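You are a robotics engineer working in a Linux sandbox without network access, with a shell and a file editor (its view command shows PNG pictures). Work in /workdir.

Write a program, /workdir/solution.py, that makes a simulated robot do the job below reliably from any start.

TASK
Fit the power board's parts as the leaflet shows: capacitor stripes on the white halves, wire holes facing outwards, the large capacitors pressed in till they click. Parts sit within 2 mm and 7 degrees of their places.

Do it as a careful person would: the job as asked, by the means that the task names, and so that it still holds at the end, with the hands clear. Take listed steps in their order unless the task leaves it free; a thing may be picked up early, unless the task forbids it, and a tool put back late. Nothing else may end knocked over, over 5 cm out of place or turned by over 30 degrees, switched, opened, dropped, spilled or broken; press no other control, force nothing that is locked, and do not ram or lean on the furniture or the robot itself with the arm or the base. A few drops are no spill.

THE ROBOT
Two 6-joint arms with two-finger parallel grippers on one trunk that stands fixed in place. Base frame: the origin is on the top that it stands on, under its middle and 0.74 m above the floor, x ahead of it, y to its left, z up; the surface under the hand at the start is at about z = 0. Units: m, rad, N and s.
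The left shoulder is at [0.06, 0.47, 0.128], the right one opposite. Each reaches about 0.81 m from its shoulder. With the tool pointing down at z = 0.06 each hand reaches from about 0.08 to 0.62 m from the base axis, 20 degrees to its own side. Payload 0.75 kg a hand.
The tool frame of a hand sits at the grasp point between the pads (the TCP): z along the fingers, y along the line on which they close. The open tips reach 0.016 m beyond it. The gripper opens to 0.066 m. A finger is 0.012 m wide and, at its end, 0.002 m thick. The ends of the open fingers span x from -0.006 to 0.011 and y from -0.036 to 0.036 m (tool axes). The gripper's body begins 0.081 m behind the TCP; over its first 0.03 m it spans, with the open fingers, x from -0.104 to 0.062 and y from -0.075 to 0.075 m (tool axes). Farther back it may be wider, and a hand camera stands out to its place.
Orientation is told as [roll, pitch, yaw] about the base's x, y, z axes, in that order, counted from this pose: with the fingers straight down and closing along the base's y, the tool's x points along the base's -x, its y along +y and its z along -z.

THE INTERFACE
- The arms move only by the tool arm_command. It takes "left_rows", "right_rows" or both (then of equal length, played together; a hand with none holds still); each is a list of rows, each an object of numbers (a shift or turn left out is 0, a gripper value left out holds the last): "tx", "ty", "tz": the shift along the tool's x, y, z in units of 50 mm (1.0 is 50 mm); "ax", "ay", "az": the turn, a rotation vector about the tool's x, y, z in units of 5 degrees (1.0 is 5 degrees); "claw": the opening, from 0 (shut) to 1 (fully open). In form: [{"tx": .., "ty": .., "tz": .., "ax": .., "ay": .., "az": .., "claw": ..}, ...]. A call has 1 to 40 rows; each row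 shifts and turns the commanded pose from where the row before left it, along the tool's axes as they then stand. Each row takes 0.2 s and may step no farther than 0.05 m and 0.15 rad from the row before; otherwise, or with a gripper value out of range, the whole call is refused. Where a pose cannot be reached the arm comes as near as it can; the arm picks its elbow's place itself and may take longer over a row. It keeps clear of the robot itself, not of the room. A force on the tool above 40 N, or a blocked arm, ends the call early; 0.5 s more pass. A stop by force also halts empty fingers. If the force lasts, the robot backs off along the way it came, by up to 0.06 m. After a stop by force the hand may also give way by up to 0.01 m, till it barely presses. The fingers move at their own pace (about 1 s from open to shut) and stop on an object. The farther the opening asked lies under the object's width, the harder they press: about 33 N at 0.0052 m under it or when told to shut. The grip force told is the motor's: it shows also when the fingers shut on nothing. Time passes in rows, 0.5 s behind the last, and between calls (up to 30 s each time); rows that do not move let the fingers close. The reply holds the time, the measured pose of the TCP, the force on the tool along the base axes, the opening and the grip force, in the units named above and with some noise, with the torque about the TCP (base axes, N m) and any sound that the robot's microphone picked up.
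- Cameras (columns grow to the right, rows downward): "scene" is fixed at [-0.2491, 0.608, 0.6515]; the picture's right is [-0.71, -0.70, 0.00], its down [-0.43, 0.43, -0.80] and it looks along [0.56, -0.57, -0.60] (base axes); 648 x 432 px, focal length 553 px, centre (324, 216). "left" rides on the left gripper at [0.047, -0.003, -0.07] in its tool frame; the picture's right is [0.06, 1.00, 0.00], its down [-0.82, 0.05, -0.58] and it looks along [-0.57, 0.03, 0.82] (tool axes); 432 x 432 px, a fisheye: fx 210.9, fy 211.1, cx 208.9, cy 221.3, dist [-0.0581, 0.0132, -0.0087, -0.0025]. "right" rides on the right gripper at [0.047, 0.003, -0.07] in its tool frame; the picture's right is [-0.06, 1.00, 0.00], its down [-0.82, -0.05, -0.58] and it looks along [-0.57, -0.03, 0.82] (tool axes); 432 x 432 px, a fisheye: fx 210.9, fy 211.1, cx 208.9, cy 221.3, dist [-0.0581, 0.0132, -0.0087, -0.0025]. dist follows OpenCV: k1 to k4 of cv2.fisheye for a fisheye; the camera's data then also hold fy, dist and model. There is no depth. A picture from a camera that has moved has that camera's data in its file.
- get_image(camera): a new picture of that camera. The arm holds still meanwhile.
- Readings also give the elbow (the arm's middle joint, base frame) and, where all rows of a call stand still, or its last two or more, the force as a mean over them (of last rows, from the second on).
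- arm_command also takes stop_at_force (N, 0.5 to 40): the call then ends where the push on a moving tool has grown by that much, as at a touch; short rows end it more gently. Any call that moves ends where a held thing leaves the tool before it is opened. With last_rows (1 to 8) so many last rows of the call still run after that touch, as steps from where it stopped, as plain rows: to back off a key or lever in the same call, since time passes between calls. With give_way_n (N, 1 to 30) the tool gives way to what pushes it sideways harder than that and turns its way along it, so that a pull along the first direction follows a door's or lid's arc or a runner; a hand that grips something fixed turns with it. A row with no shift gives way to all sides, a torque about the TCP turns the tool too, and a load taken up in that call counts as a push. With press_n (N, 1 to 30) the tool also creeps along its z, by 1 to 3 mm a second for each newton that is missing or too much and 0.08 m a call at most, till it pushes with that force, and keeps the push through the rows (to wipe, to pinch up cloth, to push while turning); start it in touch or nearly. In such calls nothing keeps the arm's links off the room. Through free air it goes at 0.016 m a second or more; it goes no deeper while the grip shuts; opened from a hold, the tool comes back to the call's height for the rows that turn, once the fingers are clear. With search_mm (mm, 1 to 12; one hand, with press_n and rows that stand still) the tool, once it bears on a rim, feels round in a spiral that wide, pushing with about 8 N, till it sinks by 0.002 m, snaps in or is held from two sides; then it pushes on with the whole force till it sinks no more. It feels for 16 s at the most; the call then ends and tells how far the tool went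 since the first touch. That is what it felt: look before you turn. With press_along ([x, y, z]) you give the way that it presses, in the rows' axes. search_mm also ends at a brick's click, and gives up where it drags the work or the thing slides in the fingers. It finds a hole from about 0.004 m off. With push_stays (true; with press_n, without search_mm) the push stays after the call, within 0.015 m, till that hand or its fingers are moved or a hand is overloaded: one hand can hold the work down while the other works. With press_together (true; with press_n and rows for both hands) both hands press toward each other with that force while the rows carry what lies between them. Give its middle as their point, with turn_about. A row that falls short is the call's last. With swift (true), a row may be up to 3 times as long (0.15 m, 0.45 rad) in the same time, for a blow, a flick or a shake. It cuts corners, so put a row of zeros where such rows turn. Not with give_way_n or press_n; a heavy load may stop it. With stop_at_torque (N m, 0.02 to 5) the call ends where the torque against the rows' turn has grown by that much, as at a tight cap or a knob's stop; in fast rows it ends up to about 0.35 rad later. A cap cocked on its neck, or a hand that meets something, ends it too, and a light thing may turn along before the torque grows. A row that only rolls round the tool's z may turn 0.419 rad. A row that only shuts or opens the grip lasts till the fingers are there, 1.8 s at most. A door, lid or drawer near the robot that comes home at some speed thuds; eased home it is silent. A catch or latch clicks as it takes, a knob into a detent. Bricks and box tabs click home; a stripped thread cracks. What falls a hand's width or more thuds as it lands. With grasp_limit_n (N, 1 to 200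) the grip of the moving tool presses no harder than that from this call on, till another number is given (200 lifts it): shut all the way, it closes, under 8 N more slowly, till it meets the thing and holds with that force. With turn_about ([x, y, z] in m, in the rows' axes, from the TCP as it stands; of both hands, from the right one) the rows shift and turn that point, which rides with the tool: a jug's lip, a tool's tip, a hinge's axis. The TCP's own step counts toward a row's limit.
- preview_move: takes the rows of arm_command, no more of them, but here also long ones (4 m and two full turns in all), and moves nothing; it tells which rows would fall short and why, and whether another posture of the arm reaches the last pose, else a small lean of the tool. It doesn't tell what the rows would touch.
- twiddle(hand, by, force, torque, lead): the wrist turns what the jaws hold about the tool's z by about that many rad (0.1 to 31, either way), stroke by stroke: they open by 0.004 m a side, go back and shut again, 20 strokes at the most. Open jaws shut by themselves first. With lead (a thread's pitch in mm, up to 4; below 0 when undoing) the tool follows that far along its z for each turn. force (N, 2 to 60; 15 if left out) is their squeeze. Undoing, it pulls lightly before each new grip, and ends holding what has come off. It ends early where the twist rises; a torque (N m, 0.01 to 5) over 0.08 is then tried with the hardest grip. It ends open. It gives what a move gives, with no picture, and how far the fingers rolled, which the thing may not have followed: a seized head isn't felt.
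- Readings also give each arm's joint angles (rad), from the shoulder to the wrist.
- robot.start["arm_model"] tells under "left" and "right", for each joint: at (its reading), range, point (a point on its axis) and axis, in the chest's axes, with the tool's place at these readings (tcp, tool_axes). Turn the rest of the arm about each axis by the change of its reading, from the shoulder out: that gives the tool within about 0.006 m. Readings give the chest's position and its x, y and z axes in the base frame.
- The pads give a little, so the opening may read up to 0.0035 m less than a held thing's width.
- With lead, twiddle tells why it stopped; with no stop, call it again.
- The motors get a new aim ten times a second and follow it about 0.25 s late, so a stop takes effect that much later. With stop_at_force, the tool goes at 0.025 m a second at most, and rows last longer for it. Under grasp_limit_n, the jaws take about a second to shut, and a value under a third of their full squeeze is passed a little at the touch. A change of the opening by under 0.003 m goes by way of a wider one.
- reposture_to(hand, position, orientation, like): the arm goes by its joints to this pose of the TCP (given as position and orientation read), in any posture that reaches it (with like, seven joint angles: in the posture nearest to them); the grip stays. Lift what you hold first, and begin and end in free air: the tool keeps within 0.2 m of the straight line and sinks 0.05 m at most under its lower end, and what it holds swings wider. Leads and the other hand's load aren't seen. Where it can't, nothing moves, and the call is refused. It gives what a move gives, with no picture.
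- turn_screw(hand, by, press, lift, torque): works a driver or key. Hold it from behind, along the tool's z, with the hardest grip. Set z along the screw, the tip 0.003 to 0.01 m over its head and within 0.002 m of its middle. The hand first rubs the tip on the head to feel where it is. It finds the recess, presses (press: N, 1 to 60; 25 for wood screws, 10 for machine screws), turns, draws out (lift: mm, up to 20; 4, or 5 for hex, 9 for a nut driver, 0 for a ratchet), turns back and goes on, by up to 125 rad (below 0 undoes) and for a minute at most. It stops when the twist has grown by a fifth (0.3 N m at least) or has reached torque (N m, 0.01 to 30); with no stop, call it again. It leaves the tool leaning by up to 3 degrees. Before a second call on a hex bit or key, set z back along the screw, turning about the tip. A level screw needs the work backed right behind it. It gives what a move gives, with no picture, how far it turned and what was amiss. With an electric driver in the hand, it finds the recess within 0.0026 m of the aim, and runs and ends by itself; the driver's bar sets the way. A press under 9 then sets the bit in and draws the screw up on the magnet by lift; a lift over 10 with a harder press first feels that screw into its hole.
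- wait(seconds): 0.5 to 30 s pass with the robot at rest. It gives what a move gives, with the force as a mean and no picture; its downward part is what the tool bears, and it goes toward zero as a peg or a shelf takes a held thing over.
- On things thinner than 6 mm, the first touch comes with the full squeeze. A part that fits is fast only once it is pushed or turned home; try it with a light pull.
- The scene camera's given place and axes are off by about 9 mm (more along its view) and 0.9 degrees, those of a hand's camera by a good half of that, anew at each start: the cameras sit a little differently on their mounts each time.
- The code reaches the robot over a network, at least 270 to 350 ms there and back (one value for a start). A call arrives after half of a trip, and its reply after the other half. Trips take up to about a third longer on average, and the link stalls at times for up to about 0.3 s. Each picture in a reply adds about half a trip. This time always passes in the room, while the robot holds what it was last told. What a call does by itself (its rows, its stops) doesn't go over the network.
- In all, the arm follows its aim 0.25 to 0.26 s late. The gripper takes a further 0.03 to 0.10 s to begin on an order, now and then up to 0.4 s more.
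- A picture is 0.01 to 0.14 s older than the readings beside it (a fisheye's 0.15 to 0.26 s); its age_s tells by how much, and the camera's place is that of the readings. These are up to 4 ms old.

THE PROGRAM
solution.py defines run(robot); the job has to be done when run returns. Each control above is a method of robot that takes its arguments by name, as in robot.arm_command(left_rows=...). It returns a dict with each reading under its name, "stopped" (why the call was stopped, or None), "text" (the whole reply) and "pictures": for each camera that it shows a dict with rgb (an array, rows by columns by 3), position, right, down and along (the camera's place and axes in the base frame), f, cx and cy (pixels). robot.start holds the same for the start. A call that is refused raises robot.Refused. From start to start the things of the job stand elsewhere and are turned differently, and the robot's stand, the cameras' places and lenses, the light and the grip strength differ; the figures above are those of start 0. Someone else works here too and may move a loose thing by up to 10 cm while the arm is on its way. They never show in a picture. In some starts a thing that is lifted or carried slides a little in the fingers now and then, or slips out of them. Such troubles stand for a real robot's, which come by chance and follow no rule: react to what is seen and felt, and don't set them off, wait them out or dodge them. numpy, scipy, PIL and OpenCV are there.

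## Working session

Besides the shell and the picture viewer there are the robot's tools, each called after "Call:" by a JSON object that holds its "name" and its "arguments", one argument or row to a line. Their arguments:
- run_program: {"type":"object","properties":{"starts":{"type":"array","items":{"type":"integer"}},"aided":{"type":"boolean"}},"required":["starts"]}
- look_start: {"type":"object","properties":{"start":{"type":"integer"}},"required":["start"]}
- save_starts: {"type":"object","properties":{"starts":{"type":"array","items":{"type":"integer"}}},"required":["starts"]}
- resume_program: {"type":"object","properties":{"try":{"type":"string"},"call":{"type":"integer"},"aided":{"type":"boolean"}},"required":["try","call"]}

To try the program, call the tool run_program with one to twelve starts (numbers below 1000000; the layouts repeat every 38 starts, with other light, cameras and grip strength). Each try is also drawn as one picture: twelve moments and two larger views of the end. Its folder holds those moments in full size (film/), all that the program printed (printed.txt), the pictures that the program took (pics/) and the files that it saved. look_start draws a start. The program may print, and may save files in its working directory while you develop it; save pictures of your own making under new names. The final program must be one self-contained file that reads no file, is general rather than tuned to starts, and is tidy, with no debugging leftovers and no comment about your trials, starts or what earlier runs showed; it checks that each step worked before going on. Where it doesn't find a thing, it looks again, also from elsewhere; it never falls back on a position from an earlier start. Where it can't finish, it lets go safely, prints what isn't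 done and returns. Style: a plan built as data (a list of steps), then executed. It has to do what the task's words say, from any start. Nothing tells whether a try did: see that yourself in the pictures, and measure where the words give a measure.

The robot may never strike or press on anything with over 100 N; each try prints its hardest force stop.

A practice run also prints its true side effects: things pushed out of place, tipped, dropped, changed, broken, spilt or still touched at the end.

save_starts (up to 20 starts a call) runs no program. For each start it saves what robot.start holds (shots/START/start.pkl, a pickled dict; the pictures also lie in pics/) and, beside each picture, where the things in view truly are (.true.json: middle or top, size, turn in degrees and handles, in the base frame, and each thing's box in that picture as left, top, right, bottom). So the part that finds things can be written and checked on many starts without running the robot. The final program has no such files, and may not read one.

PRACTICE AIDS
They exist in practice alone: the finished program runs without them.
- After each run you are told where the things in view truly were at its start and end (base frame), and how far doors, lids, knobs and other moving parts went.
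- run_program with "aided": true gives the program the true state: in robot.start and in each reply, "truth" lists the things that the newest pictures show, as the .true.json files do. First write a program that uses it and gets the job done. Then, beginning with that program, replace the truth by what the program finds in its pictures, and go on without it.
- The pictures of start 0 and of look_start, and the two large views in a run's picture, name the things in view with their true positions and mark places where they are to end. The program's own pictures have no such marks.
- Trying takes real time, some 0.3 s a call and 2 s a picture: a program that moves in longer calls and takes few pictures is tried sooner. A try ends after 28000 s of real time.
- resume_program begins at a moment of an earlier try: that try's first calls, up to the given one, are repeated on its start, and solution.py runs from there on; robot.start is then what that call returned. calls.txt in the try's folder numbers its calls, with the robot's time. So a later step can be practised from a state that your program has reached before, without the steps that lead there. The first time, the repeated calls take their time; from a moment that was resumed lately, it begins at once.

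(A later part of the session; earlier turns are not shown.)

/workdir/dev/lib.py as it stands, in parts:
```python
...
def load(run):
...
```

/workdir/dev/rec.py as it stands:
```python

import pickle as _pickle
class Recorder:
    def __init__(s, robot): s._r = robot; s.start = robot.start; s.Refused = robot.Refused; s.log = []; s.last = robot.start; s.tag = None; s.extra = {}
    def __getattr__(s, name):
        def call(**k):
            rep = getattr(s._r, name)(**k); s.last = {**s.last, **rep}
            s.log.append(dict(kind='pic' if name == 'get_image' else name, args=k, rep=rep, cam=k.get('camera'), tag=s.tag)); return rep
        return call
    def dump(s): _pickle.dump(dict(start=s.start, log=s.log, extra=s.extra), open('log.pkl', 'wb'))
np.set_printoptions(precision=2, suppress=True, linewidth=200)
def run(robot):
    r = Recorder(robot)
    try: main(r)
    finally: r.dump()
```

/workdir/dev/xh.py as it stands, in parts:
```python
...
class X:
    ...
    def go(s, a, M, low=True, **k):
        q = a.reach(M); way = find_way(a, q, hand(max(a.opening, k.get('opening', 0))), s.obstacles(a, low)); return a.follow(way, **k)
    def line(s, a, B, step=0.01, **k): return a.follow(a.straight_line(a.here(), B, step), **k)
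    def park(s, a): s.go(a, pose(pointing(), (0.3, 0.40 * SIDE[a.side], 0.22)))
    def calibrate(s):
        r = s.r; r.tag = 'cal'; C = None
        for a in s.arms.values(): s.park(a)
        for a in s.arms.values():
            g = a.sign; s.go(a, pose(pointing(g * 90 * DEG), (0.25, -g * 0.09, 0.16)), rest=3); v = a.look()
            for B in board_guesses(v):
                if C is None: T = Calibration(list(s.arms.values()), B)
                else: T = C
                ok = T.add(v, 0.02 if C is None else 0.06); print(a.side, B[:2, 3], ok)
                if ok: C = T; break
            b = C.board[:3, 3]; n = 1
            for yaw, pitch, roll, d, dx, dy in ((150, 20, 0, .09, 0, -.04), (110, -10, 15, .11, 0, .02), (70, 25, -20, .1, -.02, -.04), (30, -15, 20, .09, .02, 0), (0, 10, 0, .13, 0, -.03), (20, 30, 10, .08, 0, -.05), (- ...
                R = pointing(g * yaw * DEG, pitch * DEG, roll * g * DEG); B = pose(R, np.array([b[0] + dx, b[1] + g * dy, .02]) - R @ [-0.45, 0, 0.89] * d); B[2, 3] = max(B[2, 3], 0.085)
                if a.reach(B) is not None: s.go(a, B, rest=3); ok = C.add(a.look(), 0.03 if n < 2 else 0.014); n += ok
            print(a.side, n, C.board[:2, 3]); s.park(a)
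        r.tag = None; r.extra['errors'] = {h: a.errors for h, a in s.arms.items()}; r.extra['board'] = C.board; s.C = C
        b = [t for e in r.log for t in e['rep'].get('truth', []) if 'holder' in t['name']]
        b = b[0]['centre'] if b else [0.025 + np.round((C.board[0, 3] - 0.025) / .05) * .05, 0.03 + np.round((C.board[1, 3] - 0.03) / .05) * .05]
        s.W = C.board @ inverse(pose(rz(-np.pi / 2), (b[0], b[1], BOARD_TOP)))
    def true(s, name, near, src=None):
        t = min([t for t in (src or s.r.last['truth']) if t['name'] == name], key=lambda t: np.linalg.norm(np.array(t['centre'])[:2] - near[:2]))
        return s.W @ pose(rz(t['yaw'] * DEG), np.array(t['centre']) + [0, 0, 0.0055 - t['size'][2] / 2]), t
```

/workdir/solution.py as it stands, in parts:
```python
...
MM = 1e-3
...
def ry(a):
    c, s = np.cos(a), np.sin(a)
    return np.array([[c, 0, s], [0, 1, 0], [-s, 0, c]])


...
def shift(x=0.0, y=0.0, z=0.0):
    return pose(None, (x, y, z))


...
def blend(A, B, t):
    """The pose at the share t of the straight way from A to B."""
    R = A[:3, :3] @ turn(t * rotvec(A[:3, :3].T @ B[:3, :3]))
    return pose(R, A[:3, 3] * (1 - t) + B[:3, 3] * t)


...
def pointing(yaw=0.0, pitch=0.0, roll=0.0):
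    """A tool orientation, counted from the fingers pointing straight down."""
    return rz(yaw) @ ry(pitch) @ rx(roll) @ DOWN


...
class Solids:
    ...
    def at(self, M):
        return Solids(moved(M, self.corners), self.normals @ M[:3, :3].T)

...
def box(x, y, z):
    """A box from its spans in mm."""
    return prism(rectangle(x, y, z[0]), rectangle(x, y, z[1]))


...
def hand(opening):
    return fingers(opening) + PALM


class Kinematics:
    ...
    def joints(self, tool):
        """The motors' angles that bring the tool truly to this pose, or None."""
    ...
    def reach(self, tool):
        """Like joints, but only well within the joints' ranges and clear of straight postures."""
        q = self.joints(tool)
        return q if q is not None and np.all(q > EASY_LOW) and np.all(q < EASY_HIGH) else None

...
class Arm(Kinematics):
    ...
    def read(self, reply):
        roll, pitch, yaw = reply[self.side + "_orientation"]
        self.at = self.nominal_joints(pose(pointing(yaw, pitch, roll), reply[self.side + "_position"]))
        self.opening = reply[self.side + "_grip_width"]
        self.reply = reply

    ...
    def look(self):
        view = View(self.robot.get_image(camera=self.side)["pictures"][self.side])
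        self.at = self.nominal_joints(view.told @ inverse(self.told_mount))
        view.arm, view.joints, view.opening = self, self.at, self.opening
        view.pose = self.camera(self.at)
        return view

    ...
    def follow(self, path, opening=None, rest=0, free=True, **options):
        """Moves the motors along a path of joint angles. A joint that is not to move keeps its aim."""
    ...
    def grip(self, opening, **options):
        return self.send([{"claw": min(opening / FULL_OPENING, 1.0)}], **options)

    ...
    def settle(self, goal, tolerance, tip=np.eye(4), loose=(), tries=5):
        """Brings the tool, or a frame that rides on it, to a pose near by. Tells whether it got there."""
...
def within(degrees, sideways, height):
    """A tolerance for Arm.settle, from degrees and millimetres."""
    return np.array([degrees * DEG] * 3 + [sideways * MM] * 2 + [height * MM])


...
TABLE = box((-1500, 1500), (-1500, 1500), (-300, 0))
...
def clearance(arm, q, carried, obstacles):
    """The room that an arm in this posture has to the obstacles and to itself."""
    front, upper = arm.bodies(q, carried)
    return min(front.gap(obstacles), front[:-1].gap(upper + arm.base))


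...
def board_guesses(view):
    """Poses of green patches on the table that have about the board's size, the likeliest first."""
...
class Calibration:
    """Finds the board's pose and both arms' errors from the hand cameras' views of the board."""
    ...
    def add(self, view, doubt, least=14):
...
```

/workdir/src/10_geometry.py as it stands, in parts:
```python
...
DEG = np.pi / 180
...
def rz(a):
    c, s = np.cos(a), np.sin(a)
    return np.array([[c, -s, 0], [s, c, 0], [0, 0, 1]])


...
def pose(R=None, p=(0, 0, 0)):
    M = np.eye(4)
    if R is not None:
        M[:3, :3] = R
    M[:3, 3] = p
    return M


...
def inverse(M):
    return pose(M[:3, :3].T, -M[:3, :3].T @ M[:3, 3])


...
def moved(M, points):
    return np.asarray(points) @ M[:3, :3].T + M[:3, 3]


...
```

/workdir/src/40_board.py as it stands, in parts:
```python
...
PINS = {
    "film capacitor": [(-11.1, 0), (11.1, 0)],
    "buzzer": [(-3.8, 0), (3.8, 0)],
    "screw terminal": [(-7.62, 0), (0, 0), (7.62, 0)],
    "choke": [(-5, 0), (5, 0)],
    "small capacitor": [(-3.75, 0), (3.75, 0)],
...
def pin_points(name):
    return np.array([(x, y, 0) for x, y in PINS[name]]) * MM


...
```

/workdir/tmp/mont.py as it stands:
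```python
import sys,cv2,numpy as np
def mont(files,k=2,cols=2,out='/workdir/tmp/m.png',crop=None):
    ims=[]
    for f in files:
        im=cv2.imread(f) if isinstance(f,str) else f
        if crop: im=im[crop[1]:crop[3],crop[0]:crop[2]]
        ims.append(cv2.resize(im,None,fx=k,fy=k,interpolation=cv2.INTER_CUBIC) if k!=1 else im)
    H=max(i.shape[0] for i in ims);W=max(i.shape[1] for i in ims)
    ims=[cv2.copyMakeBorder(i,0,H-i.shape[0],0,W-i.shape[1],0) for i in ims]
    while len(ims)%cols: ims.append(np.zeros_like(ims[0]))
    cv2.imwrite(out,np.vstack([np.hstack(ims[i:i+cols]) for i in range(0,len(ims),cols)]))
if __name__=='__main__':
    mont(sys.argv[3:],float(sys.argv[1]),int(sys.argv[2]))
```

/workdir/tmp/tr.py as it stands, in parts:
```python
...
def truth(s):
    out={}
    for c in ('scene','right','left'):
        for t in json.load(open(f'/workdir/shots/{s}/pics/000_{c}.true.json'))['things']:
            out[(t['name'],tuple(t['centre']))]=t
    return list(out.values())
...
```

View /workdir/runs/013_start0/film.png

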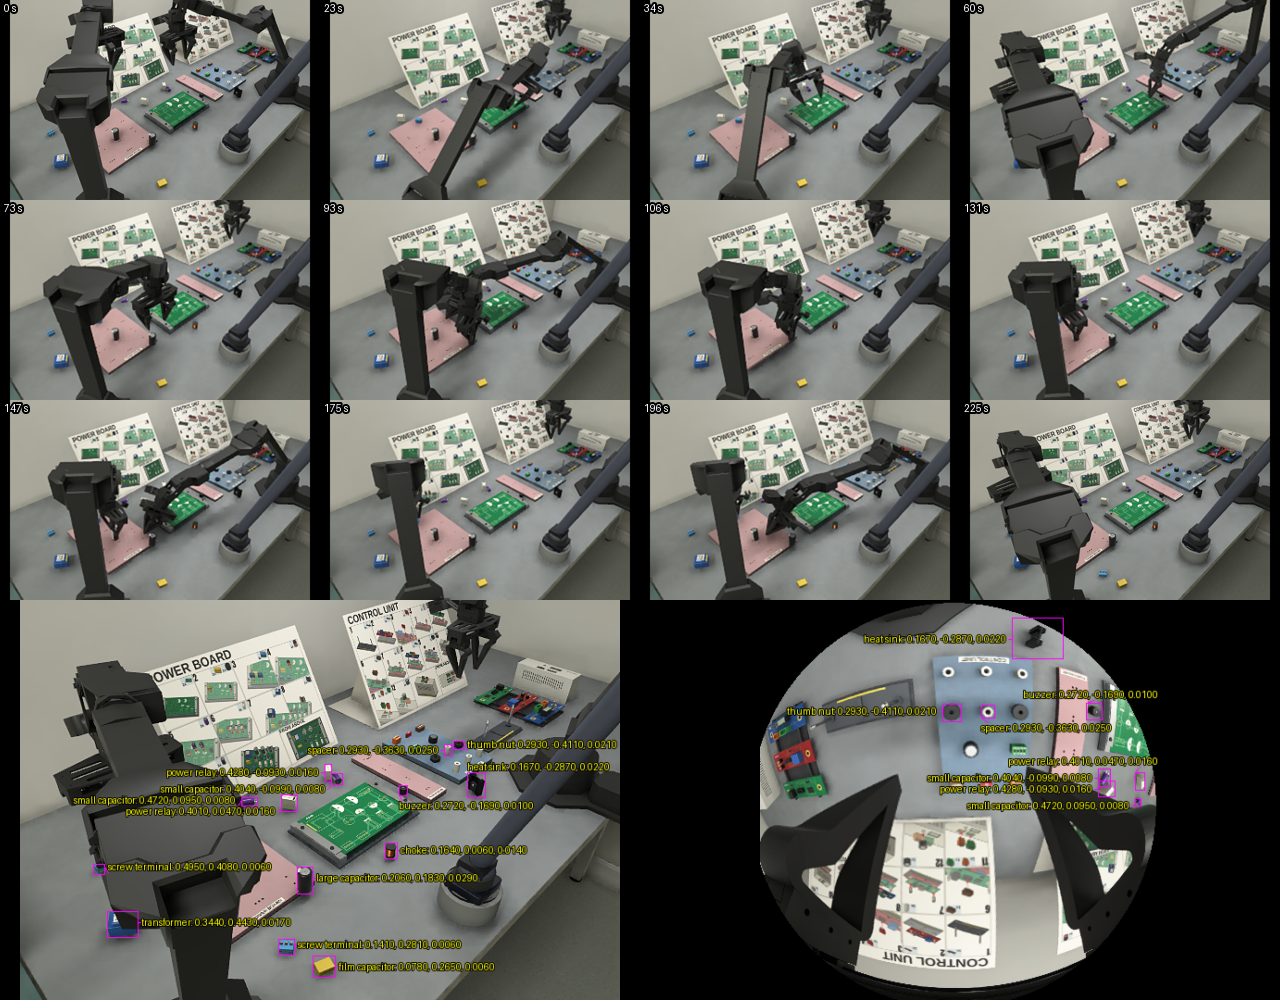

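```bash
cd /workdir/dev; cat ../tmp/tr.py; cat > t.py <<'EOF'
from lib import *
from collections import Counter
C=Counter()
for s in range(38):
    T=truth(s); bl=[t for t in T if 'parts block' in t['name']]
    out=[]
    for t in T:
        if t['name'] in PINS and t['foot_top_z'][0]>0.003:
            b=[b for b in bl if ('wide' in b['name'])==(t['centre'][1]>0)]
            rel=''
            if b:
                b=b[0]; B=pose(rz(b['yaw']*DEG),b['centre']); P=inverse(B)@pose(rz(t['yaw']*DEG),t['centre']); rel=np.round(moved(P,pin_points(t['name']))[:,:2]*1e3).astype(int).tolist()
            out.append(f"{t['name'][:9]}{t['centre'][:2]} f{t['foot_top_z'][0]*1e3:.0f} t{t.get('tilt')} {rel}"); C[t['name'],t['centre'][1]>0]+=1
    if out: print(s,' | '.join(out))
print(C)
EOF
python t.py
```

```text
import json,glob,sys,pickle
def truth(s):
    out={}
    for c in ('scene','right','left'):
        for t in json.load(open(f'/workdir/shots/{s}/pics/000_{c}.true.json'))['things']:
            out[(t['name'],tuple(t['centre']))]=t
    return list(out.values())
if __name__=='__main__':
  for s in range(38):
    d=pickle.load(open(f'/workdir/shots/{s}/start.pkl','rb'))
    T=truth(s)
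    f=lambda v:' '.join('%.2f'%x for x in v)
    print(s,'L',f(d['left_position']),'R',f(d['right_position']),[ (t['name'][:6],*t['centre'][:2],t['yaw']) for t in T if 'block' in t['name'] or 'holder' in t['name'] or 'leaf' in t['name']], 'cam',f(d['pictures']['scene']['position']),d['chest position'])
0 screw ter[0.423, 0.254] f7 t2 [[8, 85], [4, 91], [0, 97]] | large cap[0.312, 0.257] f7 t0 [[6, -21], [-4, -19]] | large cap[0.209, 0.181] f5 t2 [[79, -127], [75, -119]]
1 power rel[0.259, -0.179] f7 t0 
2 small cap[0.217, 0.246] f7 t0  | power rel[0.212, 0.34] f6 t0 
4 film capa[0.24, 0.324] f6 t3  | heat sink[0.274, -0.236] f6 t0  | large cap[0.37, 0.33] f7 t0 
5 small cap[0.248, 0.321] f7 t0  | power rel[0.316, -0.234] f7 t1 
6 buzzer[0.342, -0.271] f6 t0  | film capa[0.455, 0.29] f6 t2  | small cap[0.282, 0.219] f6 t0  | large cap[0.389, 0.214] f7 t0 
9 power rel[0.262, -0.191] f7 t0  | large cap[0.445, 0.32] f7 t0 [[-59, 109], [-65, 117]]
11 large cap[0.33, 0.18] f6 t0 
12 power rel[0.309, 0.302] f7 t0 
13 film capa[0.389, 0.301] f7 t0 
14 screw ter[0.434, 0.33] f7 t0 
15 small cap[0.418, 0.25] f7 t0 [[6, 83], [10, 89]]
19 buzzer[0.344, -0.239] f7 t0  | large cap[0.237, 0.267] f7 t0 
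20 buzzer[0.281, -0.104] f6 t0 [[-16, 56], [-16, 49]] | large cap[0.367, 0.362] f6 t0 
22 large cap[0.258, 0.257] f7 t0 
23 heat sink[0.159, -0.215] f9 t90 [[32, -129], [24, -125], [19, -125], [13, -125], [5, -129]]
24 choke[0.198, 0.27] f7 t0 
27 transform[0.153, 0.206] f5 t3 
28 large cap[0.27, 0.333] f7 t0 
29 screw ter[0.209, 0.244] f7 t0  | transform[0.31, 0.375] f6 t0 
30 buzzer[0.266, -0.243] f6 t0  | large cap[0.225, 0.257] f7 t0 [[5, -109], [-3, -105]]
32 choke[0.24, 0.211] f7 t0 [[67, -49], [75, -55]]
33 screw ter[0.459, 0.184] f5 t5 
34 power rel[0.126, -0.298] f5 t4  | large cap[0.364, 0.265] f7 t0 [[-60, 78], [-55, 86]]
35 heat sink[0.405, -0.184] f6 t0 
36 large cap[0.257, 0.278] f7 t0 
37 buzzer[0.307, -0.212] f6 t0  | large cap[0.445, 0.249] f7 t0 [[13, 117], [5, 109]]
Counter({('large capacitor', True): 14, ('buzzer', False): 5, ('screw terminal', True): 4, ('power relay', False): 4, ('small capacitor', True): 4, ('film capacitor', True): 3, ('heat sink', False): 3, ('power relay', True): 2, ('choke', True): 2, ('transformer', True): 2})
```

```bash
cd /workdir/dev; python - <<'EOF'
s=open('xh.py').read()
old=s[s.index("            g = a.sign; s.go(a, pose(pointing(g * 90"):s.index("            b = C.board[:3, 3]; n = 1")]
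new='''            g = a.sign; y = -g * 0.09 if C is None else C.board[1, 3] - g * 0.09
            for _ in range(3):
                s.go(a, pose(pointing(g * 90 * DEG), (0.25, y, 0.14)), rest=3); v = a.look(); ok = False; Bs = board_guesses(v)
                for B in Bs:
                    T = Calibration(list(s.arms.values()), B) if C is None else C
                    ok = T.add(v, 0.02 if C is None else 0.06)
                    if ok: C = T; break
                if ok: break
                y = Bs[0][1, 3] - g * 0.07; print('again', y)
'''
s=s.replace(old,new).replace("print(a.side, n, C.board[:2, 3]); ","")
open('xh.py','w').write(s)
EOF
cat > e8.py <<'EOF'
HALF = {'film capacitor': (13, 5.5), 'buzzer': (9, 9), 'screw terminal': (11.5, 6), 'choke': (10, 10), 'small capacitor': (8, 8), 'power relay': (6.5, 14.5), 'transformer': (20.5, 17.5), 'heat sink': (17.5, 6.5), 'large capacitor': (12.5, 12.5)}
VARIANT = 2
def about(p, R): return shift(*p) @ pose(R) @ shift(*-np.array(p))
def main(r):
    x = X(r); L, R = x.arms['left'], x.arms['right']
    x.calibrate()
    seen = {(t['name'], round(t['centre'][0], 2), round(t['centre'][1], 2)): t for e in [dict(rep=r.start)] + r.log for t in e['rep'].get('truth', []) if t['name'] in PINS and t['foot_top_z'][0] > 0.004}
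    for t in seen.values():
        name, near = t['name'], np.array(t['centre'][:2]); a = L if near[1] > 0 else R
        x.go(a, pose(pointing(), (*(near - [0.02, 0]), 0.13)), rest=1); r.tag = ('look', name); a.look(); a.read(r.wait(seconds=0.5))
        P, t = x.true(name, near); Hh = t['size'][2] - 0.0055
        def state(what):
            t = x.true(name, near)[1]; print('  ', what, t['centre'], t.get('tilt'), t['yaw'], t['foot_top_z'][0], [(b['centre'], b['tilt']) for b in r.last['truth'] if 'parts block' in b['name'] and (b['centre'][1] > 0) == (near[1] > 0)], a.reply[a.side + '_contact_force'][2], a.opening, a.reply['stopped'] or '')
        along = [-90, 90] if name == 'power relay' else [0, 180]
        dirs = along if VARIANT == 2 else [d + 90 for d in along]
        best = None
        for d in dirs:
            F = P @ pose(rz(d * DEG)); half = HALF[name][d % 180 != 0] * MM; us = (pin_points(name) @ rz(d * DEG))[:, 0]
            rim = np.array([half, 0, 0]); far = np.array([us.min(), 0, -0.0055]); t1 = np.arctan2(0.0055, half - us.min())
            if VARIANT == 2:
                A = [about(rim, ry(t)) for t in np.linspace(0, t1 + 9 * DEG, 6)[1:]]; tw = about((us.max(), 0, 0), rz(20 * DEG)); A += [blend(np.eye(4), tw, 0.5) @ A[-1], tw @ A[-1]]
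                A1 = tw @ about(rim, ry(t1)); B = [A1] + [A1 @ about(far, ry(-t)) for t in np.linspace(0, t1 + 14 * DEG, 6)[1:]]
            else:
                t1 = np.arctan2(0.0055, half - us.max()); A = [about(rim, ry(t)) for t in np.linspace(0, min(t1 + 6 * DEG, 48 * DEG), 8)[1:]]; B = []
            for k in (90, -90):
                G = pose(pointing(k * DEG), (0, 0, Hh + 0.016 - min(Hh - 0.005, 0.024))) @ shift(x=-0.004)
                qs = [a.reach(F @ M @ G) for M in [np.eye(4), shift(z=0.04)] + A + B]
                if all(q is not None for q in qs):
                    obs = x.leaf + TABLE.at(shift(z=0.012)) + box((-120, 120), (-72, 72), (-22, 6)).at(x.C.board); c = min(clearance(a, q, hand(2 * half), obs) for q in qs)
                    score = min(c, 0.002) - 0.0001 * np.abs(np.diff(qs, axis=0)).sum() + (0.01 if d == -90 else 0)
                    if not best or score > best[0]: best = (score, F, G, A, B, half, d, c)
        print(name, near, best and best[6:])
        if not best: continue
        _, F, G, A, B, half, _, _ = best; T = F @ G; op = 2 * half + 0.018
        x.go(a, shift(z=0.045) @ T, low=False, opening=op, rest=1); x.line(a, T, rest=1); a.settle(T, within(2, 1.2, 1.5), tries=2); a.grip(0); state('grasped')
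        def free(M):
            x.line(a, shift(z=0.012) @ F @ M @ G, step=0.004, free=False, rest=1); state('lifted'); a.look()
            return not any(b['centre'][2] > 0.0075 or b['tilt'] > 1 for b in r.last['truth'] if 'parts block' in b['name'])
        a.look(); last = np.eye(4); done = False
        for nm, S in (('pried', A), ('back', B)):
            if not S or done: continue
            a.follow([a.joints(shift(z=-0.005) @ F @ M @ G) for M in [last] + S], free=False, rest=1); last = S[-1]; state(nm)
            if nm == 'back' or not B or name == 'buzzer': done = free(last)
        if done:
            D = shift(z=0.05) @ T; x.line(a, D); D[:2, 3] = (0.1, near[1] * 0.6); D[2, 3] = T[2, 3]
            if a.reach(D) is not None: x.go(a, shift(z=0.04) @ D, low=False); x.line(a, D); last = inverse(F) @ D @ inverse(G)
        else: x.line(a, F @ last @ G, free=False)
        a.grip(op); x.line(a, shift(z=0.06) @ F @ last @ G); x.park(a)
EOF
cat ../src/*.py rec.py xh.py e8.py > ../solution.py; python -c "import ast;ast.parse(open('/workdir/solution.py').read())"
```

```text
(no output)
```

Call:
{"name": "run_program", "arguments": {
  "starts": [6,4,5,9],
  "aided": true
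}}

```text
start 6: the program ran to its end; ended at 192 s after 95 calls; force stops 0; side effects: none; picture: runs/014_start6/film.png
truly, at the start (base frame, m): buzzer middle [0.342, -0.271, 0.016], turned 4.0 degrees; film capacitor middle [0.455, 0.29, 0.019], turned 119.0 degrees; screw terminal middle [0.369, -0.104, 0.006], turned -100.0 degrees; screw terminal middle [0.312, 0.095, 0.006], turned -147.0 degrees; choke middle [0.119, 0.188, 0.014], turned -127.0 degrees; small capacitor middle [0.412, -0.142, 0.008], turned -17.0 degrees; small capacitor middle [0.282, 0.219, 0.022], turned -179.0 degrees; power relay middle [0.451, -0.075, 0.016], turned 137.0 degrees; power relay middle [0.427, 0.038, 0.016], turned 162.0 degrees; power relay middle [0.295, 0.375, 0.016], turned -54.0 degrees; transformer middle [0.184, 0.383, 0.017], turned -67.0 degrees; heat sink middle [0.504, -0.25, 0.007], turned 168.0 degrees; large capacitor middle [0.389, 0.214, 0.03], turned 119.0 degrees; large capacitor middle [0.112, 0.024, 0.013], turned -133.0 degrees; power board holder middle [0.275, -0.07, 0.014], turned -90.0 degrees; leaflet middle [0.588, 0.011, 0.133], turned -89.0 degrees
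truly, at the end (base frame, m): buzzer middle [0.093, -0.172, 0.009], turned 3.0 degrees; film capacitor middle [0.476, 0.296, 0.006], turned 111.0 degrees; screw terminal middle [0.369, -0.104, 0.006], turned -100.0 degrees; screw terminal middle [0.312, 0.095, 0.006], turned -147.0 degrees; choke middle [0.119, 0.188, 0.014], turned -127.0 degrees; small capacitor middle [0.412, -0.142, 0.008], turned -17.0 degrees; small capacitor middle [0.288, 0.214, 0.022], turned -178.0 degrees; power relay middle [0.451, -0.075, 0.016], turned 137.0 degrees; power relay middle [0.427, 0.038, 0.016], turned 162.0 degrees; power relay middle [0.295, 0.375, 0.016], turned -54.0 degrees; transformer middle [0.184, 0.383, 0.017], turned -67.0 degrees; large capacitor middle [0.075, 0.119, 0.013], turned 117.0 degrees; large capacitor middle [0.112, 0.024, 0.013], turned -133.0 degrees; spacer middle [0.293, -0.413, 0.025], turned -90.0 degrees; thumb nut middle [0.293, -0.365, 0.021], turned -90.0 degrees; spacer middle [0.235, -0.413, 0.025], turned -90.0 degrees
again -0.003945617675781221
buzzer [ 0.34 -0.27] (0, np.float64(0.0026618951313223983))
   grasped [0.342, -0.271, 0.016] 0 4.0 0.006 [([0.313, -0.284, 0.006], 0)] 2.6 0.0166 
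   pried [0.346, -0.271, 0.02] 32 23.0 0.007 [([0.313, -0.284, 0.006], 0)] 5.9 0.0166 
   lifted [0.345, -0.268, 0.034] 32 23.0 0.02 [([0.313, -0.284, 0.006], 0)] -2.7 0.0166 
film capacitor [0.46 0.29] (0, np.float64(-0.0369860434006799))
   grasped [0.456, 0.29, 0.019] 1 119.0 0.006 [([0.336, 0.219, 0.006], 0)] 5.5 0.025 
   pried [0.456, 0.294, 0.022] 20 140.0 0.006 [([0.336, 0.219, 0.006], 0)] 2.0 0.0258 
   back [0.463, 0.289, 0.023] 12 141.0 0.008 [([0.337, 0.218, 0.009], 1)] -2.0 0.0252 
   lifted [0.462, 0.288, 0.036] 12 141.0 0.021 [([0.337, 0.217, 0.015], 4)] -7.5 0.0252 
small capacitor [0.28 0.22] (180, np.float64(0.0030205906831380705))
   grasped [0.283, 0.218, 0.022] 0 180.0 0.006 [([0.337, 0.218, 0.006], 0)] 1.3 0.0153 
   pried [0.289, 0.215, 0.023] 18 -179.0 0.006 [([0.339, 0.215, 0.006], 0)] 2.4 0.0181 
   back [0.282, 0.215, 0.024] 7 -179.0 0.008 [([0.337, 0.217, 0.006], 0)] -0.8 0.0158 
   lifted [0.279, 0.216, 0.037] 14 -178.0 0.02 [([0.336, 0.217, 0.015], 4)] -10.0 0.0145 
large capacitor [0.39 0.21] (0, np.float64(0.01438276193787761))
   grasped [0.391, 0.212, 0.03] 2 121.0 0.007 [([0.336, 0.216, 0.006], 0)] 2.8 0.0235 
   pried [0.385, 0.217, 0.034] 19 121.0 0.007 [([0.336, 0.216, 0.008], 1)] -4.0 0.0252 
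   back [0.4, 0.208, 0.037] 12 131.0 0.011 [([0.341, 0.215, 0.006], 0)] -0.7 0.0235 
   lifted [0.398, 0.208, 0.052] 12 131.0 0.026 [([0.341, 0.215, 0.006], 0)] -4.3 0.0235

start 4: the program ran to its end; ended at 155 s after 84 calls; force stops 0; side effects: none; picture: runs/014_start4/film.png
truly, at the start (base frame, m): buzzer middle [0.46, 0.012, 0.01], turned 163.0 degrees; film capacitor middle [0.24, 0.324, 0.019], turned 78.0 degrees; screw terminal middle [0.422, -0.026, 0.006], turned -170.0 degrees; screw terminal middle [0.0, 0.168, 0.006], turned -65.0 degrees; choke middle [0.39, 0.117, 0.014], turned -165.0 degrees; small capacitor middle [0.139, -0.144, 0.008], turned 64.0 degrees; small capacitor middle [0.483, 0.223, 0.008], turned -125.0 degrees; power relay middle [0.43, -0.136, 0.016], turned 53.0 degrees; power relay middle [0.125, 0.122, 0.016], turned 1.0 degrees; power relay middle [0.244, 0.424, 0.016], turned -107.0 degrees; transformer middle [0.338, 0.425, 0.017], turned 74.0 degrees; heat sink middle [0.274, -0.236, 0.028], turned 6.0 degrees; large capacitor middle [0.462, 0.387, 0.013], turned 36.0 degrees; large capacitor middle [0.37, 0.33, 0.03], turned 26.0 degrees; clock module middle [0.409, -0.411, 0.017], turned -90.0 degrees; control knob middle [0.351, -0.387, 0.022], turned -90.0 degrees
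truly, at the end (base frame, m): buzzer middle [0.46, 0.012, 0.01], turned 163.0 degrees; film capacitor middle [0.104, 0.196, 0.006], turned 83.0 degrees; screw terminal middle [0.422, -0.026, 0.006], turned -170.0 degrees; screw terminal middle [0.0, 0.168, 0.006], turned -65.0 degrees; choke middle [0.39, 0.117, 0.014], turned -165.0 degrees; small capacitor middle [0.139, -0.144, 0.008], turned 64.0 degrees; small capacitor middle [0.483, 0.223, 0.008], turned -125.0 degrees; power relay middle [0.43, -0.136, 0.016], turned 53.0 degrees; power relay middle [0.125, 0.122, 0.016], turned 1.0 degrees; power relay middle [0.244, 0.424, 0.016], turned -107.0 degrees; transformer middle [0.338, 0.425, 0.017], turned 74.0 degrees; heat sink middle [0.272, -0.258, 0.028], turned 9.0 degrees; large capacitor middle [0.462, 0.387, 0.013], turned 36.0 degrees; large capacitor middle [0.365, 0.33, 0.032], turned 27.0 degrees; spacer middle [0.293, -0.363, 0.025], turned -90.0 degrees; thumb nut middle [0.293, -0.411, 0.021], turned -90.0 degrees
film capacitor [0.24 0.32] (180, np.float64(0.003896126904812027))
   grasped [0.24, 0.323, 0.019] 3 78.0 0.006 [([0.332, 0.257, 0.006], 0)] 6.0 0.025 
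   pried [0.237, 0.321, 0.023] 14 99.0 0.007 [([0.333, 0.257, 0.006], 0)] 9.3 0.0265 
   back [0.237, 0.327, 0.029] 23 99.0 0.012 [([0.332, 0.258, 0.006], 0)] -0.3 0.0255 
   lifted [0.237, 0.327, 0.045] 23 99.0 0.029 [([0.332, 0.258, 0.006], 0)] -3.4 0.0252 
heat sink [ 0.27 -0.24] (0, np.float64(0.01254860026743479))
   grasped [0.273, -0.237, 0.028] 0 6.0 0.006 [([0.343, -0.221, 0.006], 0)] -0.6 0.0348 
   pried [0.286, -0.24, 0.037] 5 9.0 0.014 [([0.355, -0.221, 0.012], 5)] 3.0 0.0408 
   back [0.27, -0.255, 0.04] 18 6.0 0.014 [] -6.3 0.0351 
   lifted [0.271, -0.254, 0.057] 16 7.0 0.031 [([0.344, -0.236, 0.057], 16)] -7.6 0.0348 
large capacitor [0.37 0.33] (0, np.float64(0.007777231988628619))
   grasped [0.37, 0.33, 0.03] 0 26.0 0.007 [([0.332, 0.258, 0.006], 0)] 4.5 0.0234 
   pried [0.375, 0.33, 0.034] 13 27.0 0.008 [([0.333, 0.257, 0.012], 3)] 0.1 0.0278 
   back [0.368, 0.329, 0.034] 7 26.0 0.009 [([0.331, 0.259, 0.007], 1)] -0.6 0.0255 
   lifted [0.367, 0.327, 0.047] 9 26.0 0.021 [([0.332, 0.257, 0.015], 5)] -8.2 0.0242

start 5: the program ran to its end; ended at 130 s after 67 calls; force stops 0; side effects: none; picture: runs/014_start5/film.png
truly, at the start (base frame, m): buzzer middle [0.39, -0.117, 0.01], turned 18.0 degrees; film capacitor middle [0.406, 0.108, 0.006], turned -120.0 degrees; screw terminal middle [0.378, 0.019, 0.006], turned -116.0 degrees; screw terminal middle [0.154, 0.335, 0.006], turned -12.0 degrees; choke middle [0.186, 0.191, 0.01], turned -87.0 degrees; small capacitor middle [0.394, -0.175, 0.008], turned 147.0 degrees; small capacitor middle [0.248, 0.321, 0.023], turned 20.0 degrees; power relay middle [0.316, -0.234, 0.023], turned -127.0 degrees; power relay middle [0.374, 0.405, 0.016], turned -118.0 degrees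; power relay middle [0.238, 0.412, 0.016], turned -146.0 degrees; transformer middle [0.147, 0.261, 0.017], turned 160.0 degrees; heat sink middle [0.113, -0.135, 0.007], turned 72.0 degrees; large capacitor middle [0.158, 0.054, 0.013], turned -68.0 degrees; large capacitor middle [0.618, 0.249, 0.013], turned 15.0 degrees; clock module middle [0.409, -0.411, 0.017], turned -90.0 degrees; control knob middle [0.351, -0.387, 0.022], turned -90.0 degrees
truly, at the end (base frame, m): buzzer middle [0.39, -0.117, 0.01], turned 18.0 degrees; film capacitor middle [0.406, 0.108, 0.006], turned -120.0 degrees; screw terminal middle [0.378, 0.019, 0.006], turned -116.0 degrees; screw terminal middle [0.154, 0.335, 0.006], turned -12.0 degrees; choke middle [0.186, 0.191, 0.01], turned -87.0 degrees; small capacitor middle [0.394, -0.175, 0.008], turned 147.0 degrees; small capacitor middle [0.239, 0.32, 0.024], turned 23.0 degrees; power relay middle [0.327, -0.235, 0.025], turned -145.0 degrees; power relay middle [0.374, 0.405, 0.016], turned -118.0 degrees; power relay middle [0.238, 0.412, 0.016], turned -146.0 degrees; transformer middle [0.147, 0.261, 0.017], turned 160.0 degrees; heat sink middle [0.113, -0.135, 0.007], turned 72.0 degrees; large capacitor middle [0.158, 0.054, 0.013], turned -68.0 degrees; thumb nut middle [0.293, -0.411, 0.021], turned -90.0 degrees; spacer middle [0.293, -0.363, 0.025], turned -90.0 degrees; control knob middle [0.351, -0.387, 0.022], turned -90.0 degrees
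small capacitor [0.25 0.32] (0, np.float64(0.004020577627288861))
   grasped [0.248, 0.321, 0.023] 0 21.0 0.007 [([0.332, 0.257, 0.006], 0)] -0.3 0.0145 
   pried [0.251, 0.32, 0.023] 17 22.0 0.005 [([0.333, 0.257, 0.006], 0)] 1.3 0.0194 
   back [0.242, 0.32, 0.024] 8 23.0 0.007 [([0.328, 0.261, 0.006], 0)] 9.1 0.0174 
   lifted [0.24, 0.317, 0.039] 9 22.0 0.022 [([0.328, 0.26, 0.016], 5)] -8.0 0.0151 
power relay [ 0.32 -0.23] (-90, np.float64(0.004941196448411692))
   grasped [0.316, -0.234, 0.023] 1 -127.0 0.007 [([0.358, -0.242, 0.006], 0)] -0.2 0.0278 
   pried [0.316, -0.229, 0.033] 37 -128.0 0.011 [([0.36, -0.244, 0.023], 36)] 0.4 0.0287 
   back [0.322, -0.234, 0.031] 5 -128.0 0.014 [([0.362, -0.242, 0.011], 2)] 0.6 0.0316 
   lifted [0.323, -0.239, 0.044] 9 -128.0 0.026 [([0.362, -0.247, 0.021], 6)] -6.2 0.0307

start 9: the program ran to its end; ended at 132 s after 67 calls; force stops 0; side effects: none; picture: runs/014_start9/film.png
truly, at the start (base frame, m): buzzer middle [0.449, -0.042, 0.01], turned -4.0 degrees; film capacitor middle [0.396, -0.041, 0.006], turned 56.0 degrees; screw terminal middle [0.143, -0.069, 0.006], turned 174.0 degrees; screw terminal middle [0.026, 0.274, 0.006], turned -79.0 degrees; choke middle [0.269, 0.131, 0.01], turned 179.0 degrees; small capacitor middle [0.131, -0.016, 0.008], turned -27.0 degrees; small capacitor middle [0.445, 0.111, 0.008], turned 143.0 degrees; power relay middle [0.262, -0.191, 0.023], turned 152.0 degrees; power relay middle [0.159, 0.251, 0.016], turned 46.0 degrees; power relay middle [0.081, 0.056, 0.016], turned 98.0 degrees; transformer middle [0.071, 0.119, 0.017], turned 147.0 degrees; heat sink middle [0.446, 0.038, 0.007], turned 28.0 degrees; large capacitor middle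 [0.445, 0.32, 0.03], turned 34.0 degrees; large capacitor middle [0.341, 0.438, 0.013], turned 51.0 degrees; power board holder middle [0.275, -0.02, 0.014], turned -90.0 degrees; wide parts block middle [0.332, 0.258, 0.006], turned -90.0 degrees
truly, at the end (base frame, m): buzzer middle [0.449, -0.042, 0.01], turned -4.0 degrees; film capacitor middle [0.396, -0.041, 0.006], turned 56.0 degrees; screw terminal middle [0.143, -0.069, 0.006], turned 174.0 degrees; screw terminal middle [0.026, 0.274, 0.006], turned -79.0 degrees; choke middle [0.269, 0.131, 0.01], turned 179.0 degrees; small capacitor middle [0.131, -0.016, 0.008], turned -27.0 degrees; small capacitor middle [0.445, 0.111, 0.008], turned 143.0 degrees; power relay middle [0.262, -0.198, 0.022], turned 166.0 degrees; power relay middle [0.159, 0.251, 0.016], turned 46.0 degrees; power relay middle [0.081, 0.056, 0.016], turned 98.0 degrees; transformer middle [0.071, 0.119, 0.017], turned 147.0 degrees; heat sink middle [0.446, 0.038, 0.007], turned 28.0 degrees; large capacitor middle [0.096, 0.221, 0.013], turned 23.0 degrees; large capacitor middle [0.341, 0.438, 0.013], turned 51.0 degrees; thumb nut middle [0.293, -0.411, 0.021], turned -90.0 degrees; spacer middle [0.293, -0.363, 0.025], turned -90.0 degrees
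power relay [ 0.26 -0.19] (-90, np.float64(0.001874868429247653))
   grasped [0.261, -0.192, 0.022] 0 153.0 0.007 [([0.315, -0.19, 0.006], 0)] 3.4 0.0278 
   pried [0.265, -0.187, 0.03] 17 156.0 0.011 [([0.319, -0.188, 0.015], 17)] 4.5 0.0299 
   back [0.265, -0.2, 0.029] 16 160.0 0.01 [([0.318, -0.188, 0.014], 16)] -2.5 0.0296 
   lifted [0.265, -0.201, 0.046] 18 164.0 0.027 [([0.315, -0.185, 0.026], 17)] -7.2 0.0294 
large capacitor [0.45 0.32] (180, np.float64(-0.009844469630544583))
   grasped [0.445, 0.32, 0.03] 0 34.0 0.007 [([0.332, 0.258, 0.006], 0)] 2.6 0.0237 
   pried [0.437, 0.321, 0.031] 18 36.0 0.005 [([0.331, 0.259, 0.006], 0)] 5.5 0.026 
   back [0.446, 0.328, 0.035] 18 41.0 0.009 [([0.332, 0.258, 0.006], 0)] -0.9 0.0239 
   lifted [0.446, 0.329, 0.051] 18 41.0 0.024 [([0.332, 0.258, 0.006], 0)] -3.9 0.0239
```

```bash
cd /workdir/dev; cat > t.py <<'EOF'
from lib import *
for run in ('014_start6','014_start4','014_start5','014_start9'):
    L=pickle.load(open(f'/workdir/runs/{run}/log.pkl','rb')); print(run)
    for i,e in enumerate(L['log']):
        if e['kind']=='arm_command':
            h='left' if 'left_rows' in e['args'] else 'right'; r=e['rep']
            if r[h+'_grip_force']>5: print(i+1,h[0],len(e['args'][h+'_rows']),'F',r[h+'_contact_force'],'T',r[h+'_wrist_torque'],r[h+'_grip_width'],r[h+'_grip_force'],np.round(np.array(r[h+'_orientation'])/DEG).tolist())
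EOF
python t.py | head -70
```

```text
014_start6
38 r 1 F [-0.3, 1.4, 2.6] T [-0.08, 0.09, 0.03] 0.0166 30.2 [-2.0, 0.0, -87.0]
40 r 11 F [-5.1, -5.2, 5.9] T [0.05, 0.03, -0.03] 0.0166 29.9 [-33.0, 1.0, -68.0]
41 r 5 F [0.2, -0.3, -2.7] T [0.03, -0.1, 0.01] 0.0166 30.6 [-33.0, 0.0, -67.0]
43 r 6 F [4.8, 3.0, -1.1] T [0.0, 0.07, -0.01] 0.0166 30.2 [-2.0, 0.0, -87.0]
44 r 7 F [0.1, 5.1, 0.2] T [-0.1, 0.05, 0.01] 0.0166 30.3 [-1.0, -1.0, -87.0]
45 r 5 F [0.0, 0.4, 3.0] T [-0.09, 0.02, -0.02] 0.0166 30.1 [-1.0, -1.0, -88.0]
54 l 1 F [0.4, 0.5, 5.5] T [0.1, 0.13, -0.01] 0.025 29.8 [1.0, -3.0, -149.0]
56 l 11 F [2.8, -0.8, 2.0] T [0.15, 0.28, 0.07] 0.0258 30.1 [23.0, -3.0, -128.0]
57 l 9 F [-6.5, 4.7, -2.0] T [-0.38, -0.19, 0.1] 0.0252 30.1 [-13.0, -3.0, -129.0]
58 l 6 F [0.8, 0.4, -7.5] T [-0.19, -0.22, 0.02] 0.0252 29.9 [-13.0, -4.0, -129.0]
60 l 1 F [1.8, -0.2, -1.4] T [-0.02, 0.09, 0.0] 0.0252 29.5 [-13.0, -3.0, -129.0]
69 l 1 F [2.1, -4.9, 1.3] T [-0.37, 0.02, -0.02] 0.0153 29.8 [-2.0, -2.0, -87.0]
71 l 11 F [3.1, -5.2, 2.4] T [0.22, -0.15, -0.15] 0.0181 30.5 [-36.0, -3.0, -68.0]
72 l 9 F [3.6, -4.5, -0.8] T [-0.16, 0.28, 0.1] 0.0158 30.1 [11.0, -1.0, -66.0]
73 l 5 F [2.0, 0.4, -10.0] T [-0.3, -0.04, -0.06] 0.0145 29.9 [11.0, 0.0, -67.0]
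75 l 1 F [-0.3, -2.1, -1.5] T [0.14, 0.01, 0.06] 0.0145 30.3 [11.0, 0.0, -68.0]
84 l 1 F [-0.6, 0.0, 2.8] T [0.14, 0.11, 0.01] 0.0235 30.0 [1.0, -3.0, -147.0]
86 l 11 F [5.9, -5.5, -4.0] T [0.45, 0.03, -0.18] 0.0252 29.9 [27.0, -1.0, -129.0]
87 l 8 F [-4.9, 3.7, -0.7] T [-0.14, -0.1, 0.01] 0.0235 29.9 [-14.0, -3.0, -127.0]
88 l 5 F [-0.9, 0.5, -4.3] T [-0.06, -0.14, 0.03] 0.0235 29.4 [-14.0, -4.0, -128.0]
90 l 4 F [5.1, -3.9, -0.7] T [0.13, 0.09, 0.01] 0.0235 29.4 [1.0, -3.0, -148.0]
91 l 11 F [0.7, -0.1, 1.5] T [0.0, 0.02, -0.01] 0.0235 29.3 [-1.0, -3.0, -147.0]
92 l 5 F [0.5, 0.0, 2.2] T [0.16, -0.01, -0.06] 0.0235 30.3 [-2.0, -3.0, -147.0]
014_start4
42 l 1 F [1.1, -0.3, 6.0] T [-0.04, 0.12, -0.03] 0.025 32.7 [1.0, 2.0, -8.0]
44 l 11 F [-5.5, 9.6, 9.3] T [-0.53, 0.0, -0.03] 0.0265 32.9 [24.0, -0.0, 13.0]
45 l 9 F [4.2, -2.1, -0.3] T [0.04, 0.1, -0.07] 0.0255 32.8 [-14.0, 2.0, 12.0]
46 l 5 F [0.4, 0.7, -3.4] T [-0.07, -0.11, 0.07] 0.0252 33.2 [-14.0, 2.0, 12.0]
48 l 4 F [-3.0, 2.4, -2.0] T [-0.13, -0.13, 0.04] 0.0252 33.4 [0.0, 2.0, -8.0]
49 l 5 F [-0.9, 3.8, -0.2] T [0.18, 0.04, -0.02] 0.0252 33.1 [2.0, 1.0, -8.0]
50 l 4 F [-0.2, -1.9, 2.6] T [0.16, -0.01, 0.0] 0.0252 33.2 [1.0, 1.0, -8.0]
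59 r 1 F [-0.5, -0.6, -0.6] T [-0.08, -0.12, -0.15] 0.0348 32.9 [0.0, -2.0, -78.0]
61 r 11 F [-3.3, -2.1, 3.0] T [0.11, -0.78, -0.07] 0.0408 33.7 [-19.0, -1.0, -58.0]
62 r 9 F [5.6, 2.7, -6.3] T [-0.65, 0.6, -0.36] 0.0351 33.2 [14.0, -3.0, -58.0]
63 r 6 F [1.7, -0.4, -7.6] T [-0.29, 0.2, -0.12] 0.0348 33.0 [14.0, -3.0, -58.0]
65 r 2 F [1.8, -1.6, -1.4] T [-0.61, 0.62, -0.33] 0.0348 33.0 [13.0, -3.0, -58.0]
75 l 1 F [2.9, -0.4, 4.5] T [0.08, 0.14, -0.04] 0.0234 33.3 [-1.0, 1.0, -60.0]
77 l 11 F [2.0, -5.0, 0.1] T [0.2, -0.69, -0.43] 0.0278 33.4 [-28.0, 1.0, -45.0]
78 l 9 F [5.7, -0.1, -0.6] T [-0.49, 0.18, 0.35] 0.0255 32.5 [14.0, 0.0, -37.0]
79 l 6 F [1.8, 2.1, -8.2] T [-0.22, -0.15, 0.09] 0.0242 32.8 [13.0, 0.0, -38.0]
81 l 2 F [1.6, 1.4, 1.5] T [-0.27, 0.14, 0.24] 0.0242 32.9 [14.0, 1.0, -38.0]
014_start5
41 l 1 F [3.2, -2.2, -0.3] T [0.12, 0.07, -0.03] 0.0145 33.3 [2.0, -1.0, -73.0]
43 l 11 F [2.6, -2.7, 1.3] T [0.1, -0.26, -0.25] 0.0194 32.6 [-32.0, -1.0, -54.0]
44 l 9 F [-0.4, 3.5, 9.1] T [-0.69, 0.16, 0.26] 0.0174 33.2 [15.0, -1.0, -50.0]
45 l 6 F [-0.3, 0.8, -8.0] T [-0.28, -0.01, -0.03] 0.0151 33.2 [15.0, -1.0, -52.0]
47 l 2 F [-1.8, 1.3, 1.1] T [-0.17, 0.15, 0.23] 0.0151 33.1 [15.0, -1.0, -52.0]
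58 r 1 F [1.7, -1.4, -0.2] T [-0.38, 0.04, -0.3] 0.0278 32.6 [-2.0, 1.0, 57.0]
60 r 11 F [0.7, 3.2, 0.4] T [0.11, -0.22, -0.29] 0.0287 33.2 [-24.0, -0.0, 75.0]
61 r 9 F [-5.4, -2.5, 0.6] T [-0.26, -0.7, -0.02] 0.0316 32.8 [12.0, 1.0, 77.0]
62 r 5 F [0.0, -0.7, -6.2] T [-0.31, 0.14, -0.07] 0.0307 33.2 [12.0, 2.0, 77.0]
64 r 1 F [0.4, 0.2, 3.0] T [-0.32, -0.44, 0.04] 0.031 32.9 [12.0, 1.0, 77.0]
014_start9
39 r 1 F [-1.1, -2.9, 3.4] T [0.09, -0.25, -0.12] 0.0278 32.3 [0.0, -1.0, 153.0]
41 r 11 F [-0.3, 3.3, 4.5] T [0.04, -0.24, -0.78] 0.0299 32.2 [21.0, 1.0, 167.0]
42 r 9 F [3.0, 2.7, -2.5] T [-0.48, -0.08, -0.28] 0.0296 32.1 [-14.0, -0.0, 172.0]
43 r 5 F [0.3, 0.2, -7.2] T [0.04, -0.03, -0.13] 0.0294 31.3 [-13.0, -1.0, 172.0]
45 r 2 F [-0.9, -0.7, 0.8] T [-0.15, 0.09, -0.1] 0.0289 32.5 [-13.0, -1.0, 172.0]
56 l 1 F [3.7, -0.4, 2.6] T [0.25, -0.19, 0.01] 0.0237 32.0 [2.0, -3.0, -57.0]
58 l 11 F [-5.2, 6.2, 5.5] T [-0.16, 0.35, -0.27] 0.026 31.5 [26.0, -1.0, -39.0]
59 l 8 F [-5.0, 0.4, -0.9] T [0.03, -0.18, 0.02] 0.0239 32.1 [-12.0, -3.0, -36.0]
60 l 6 F [1.1, -0.4, -3.9] T [-0.06, -0.18, 0.04] 0.0239 32.4 [-12.0, -3.0, -36.0]
62 l 4 F [6.1, -2.6, -0.4] T [0.01, 0.12, 0.04] 0.0239 31.9 [2.0, -2.0, -57.0]
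63 l 11 F [0.3, -5.0, 0.0] T [0.14, -0.05, 0.0] 0.0239 32.1 [-2.0, -3.0, -57.0]
64 l 5 F [-0.1, -0.1, 1.9] T [0.15, 0.0, 0.0] 0.0237 32.0 [-1.0, -3.0, -58.0]
```

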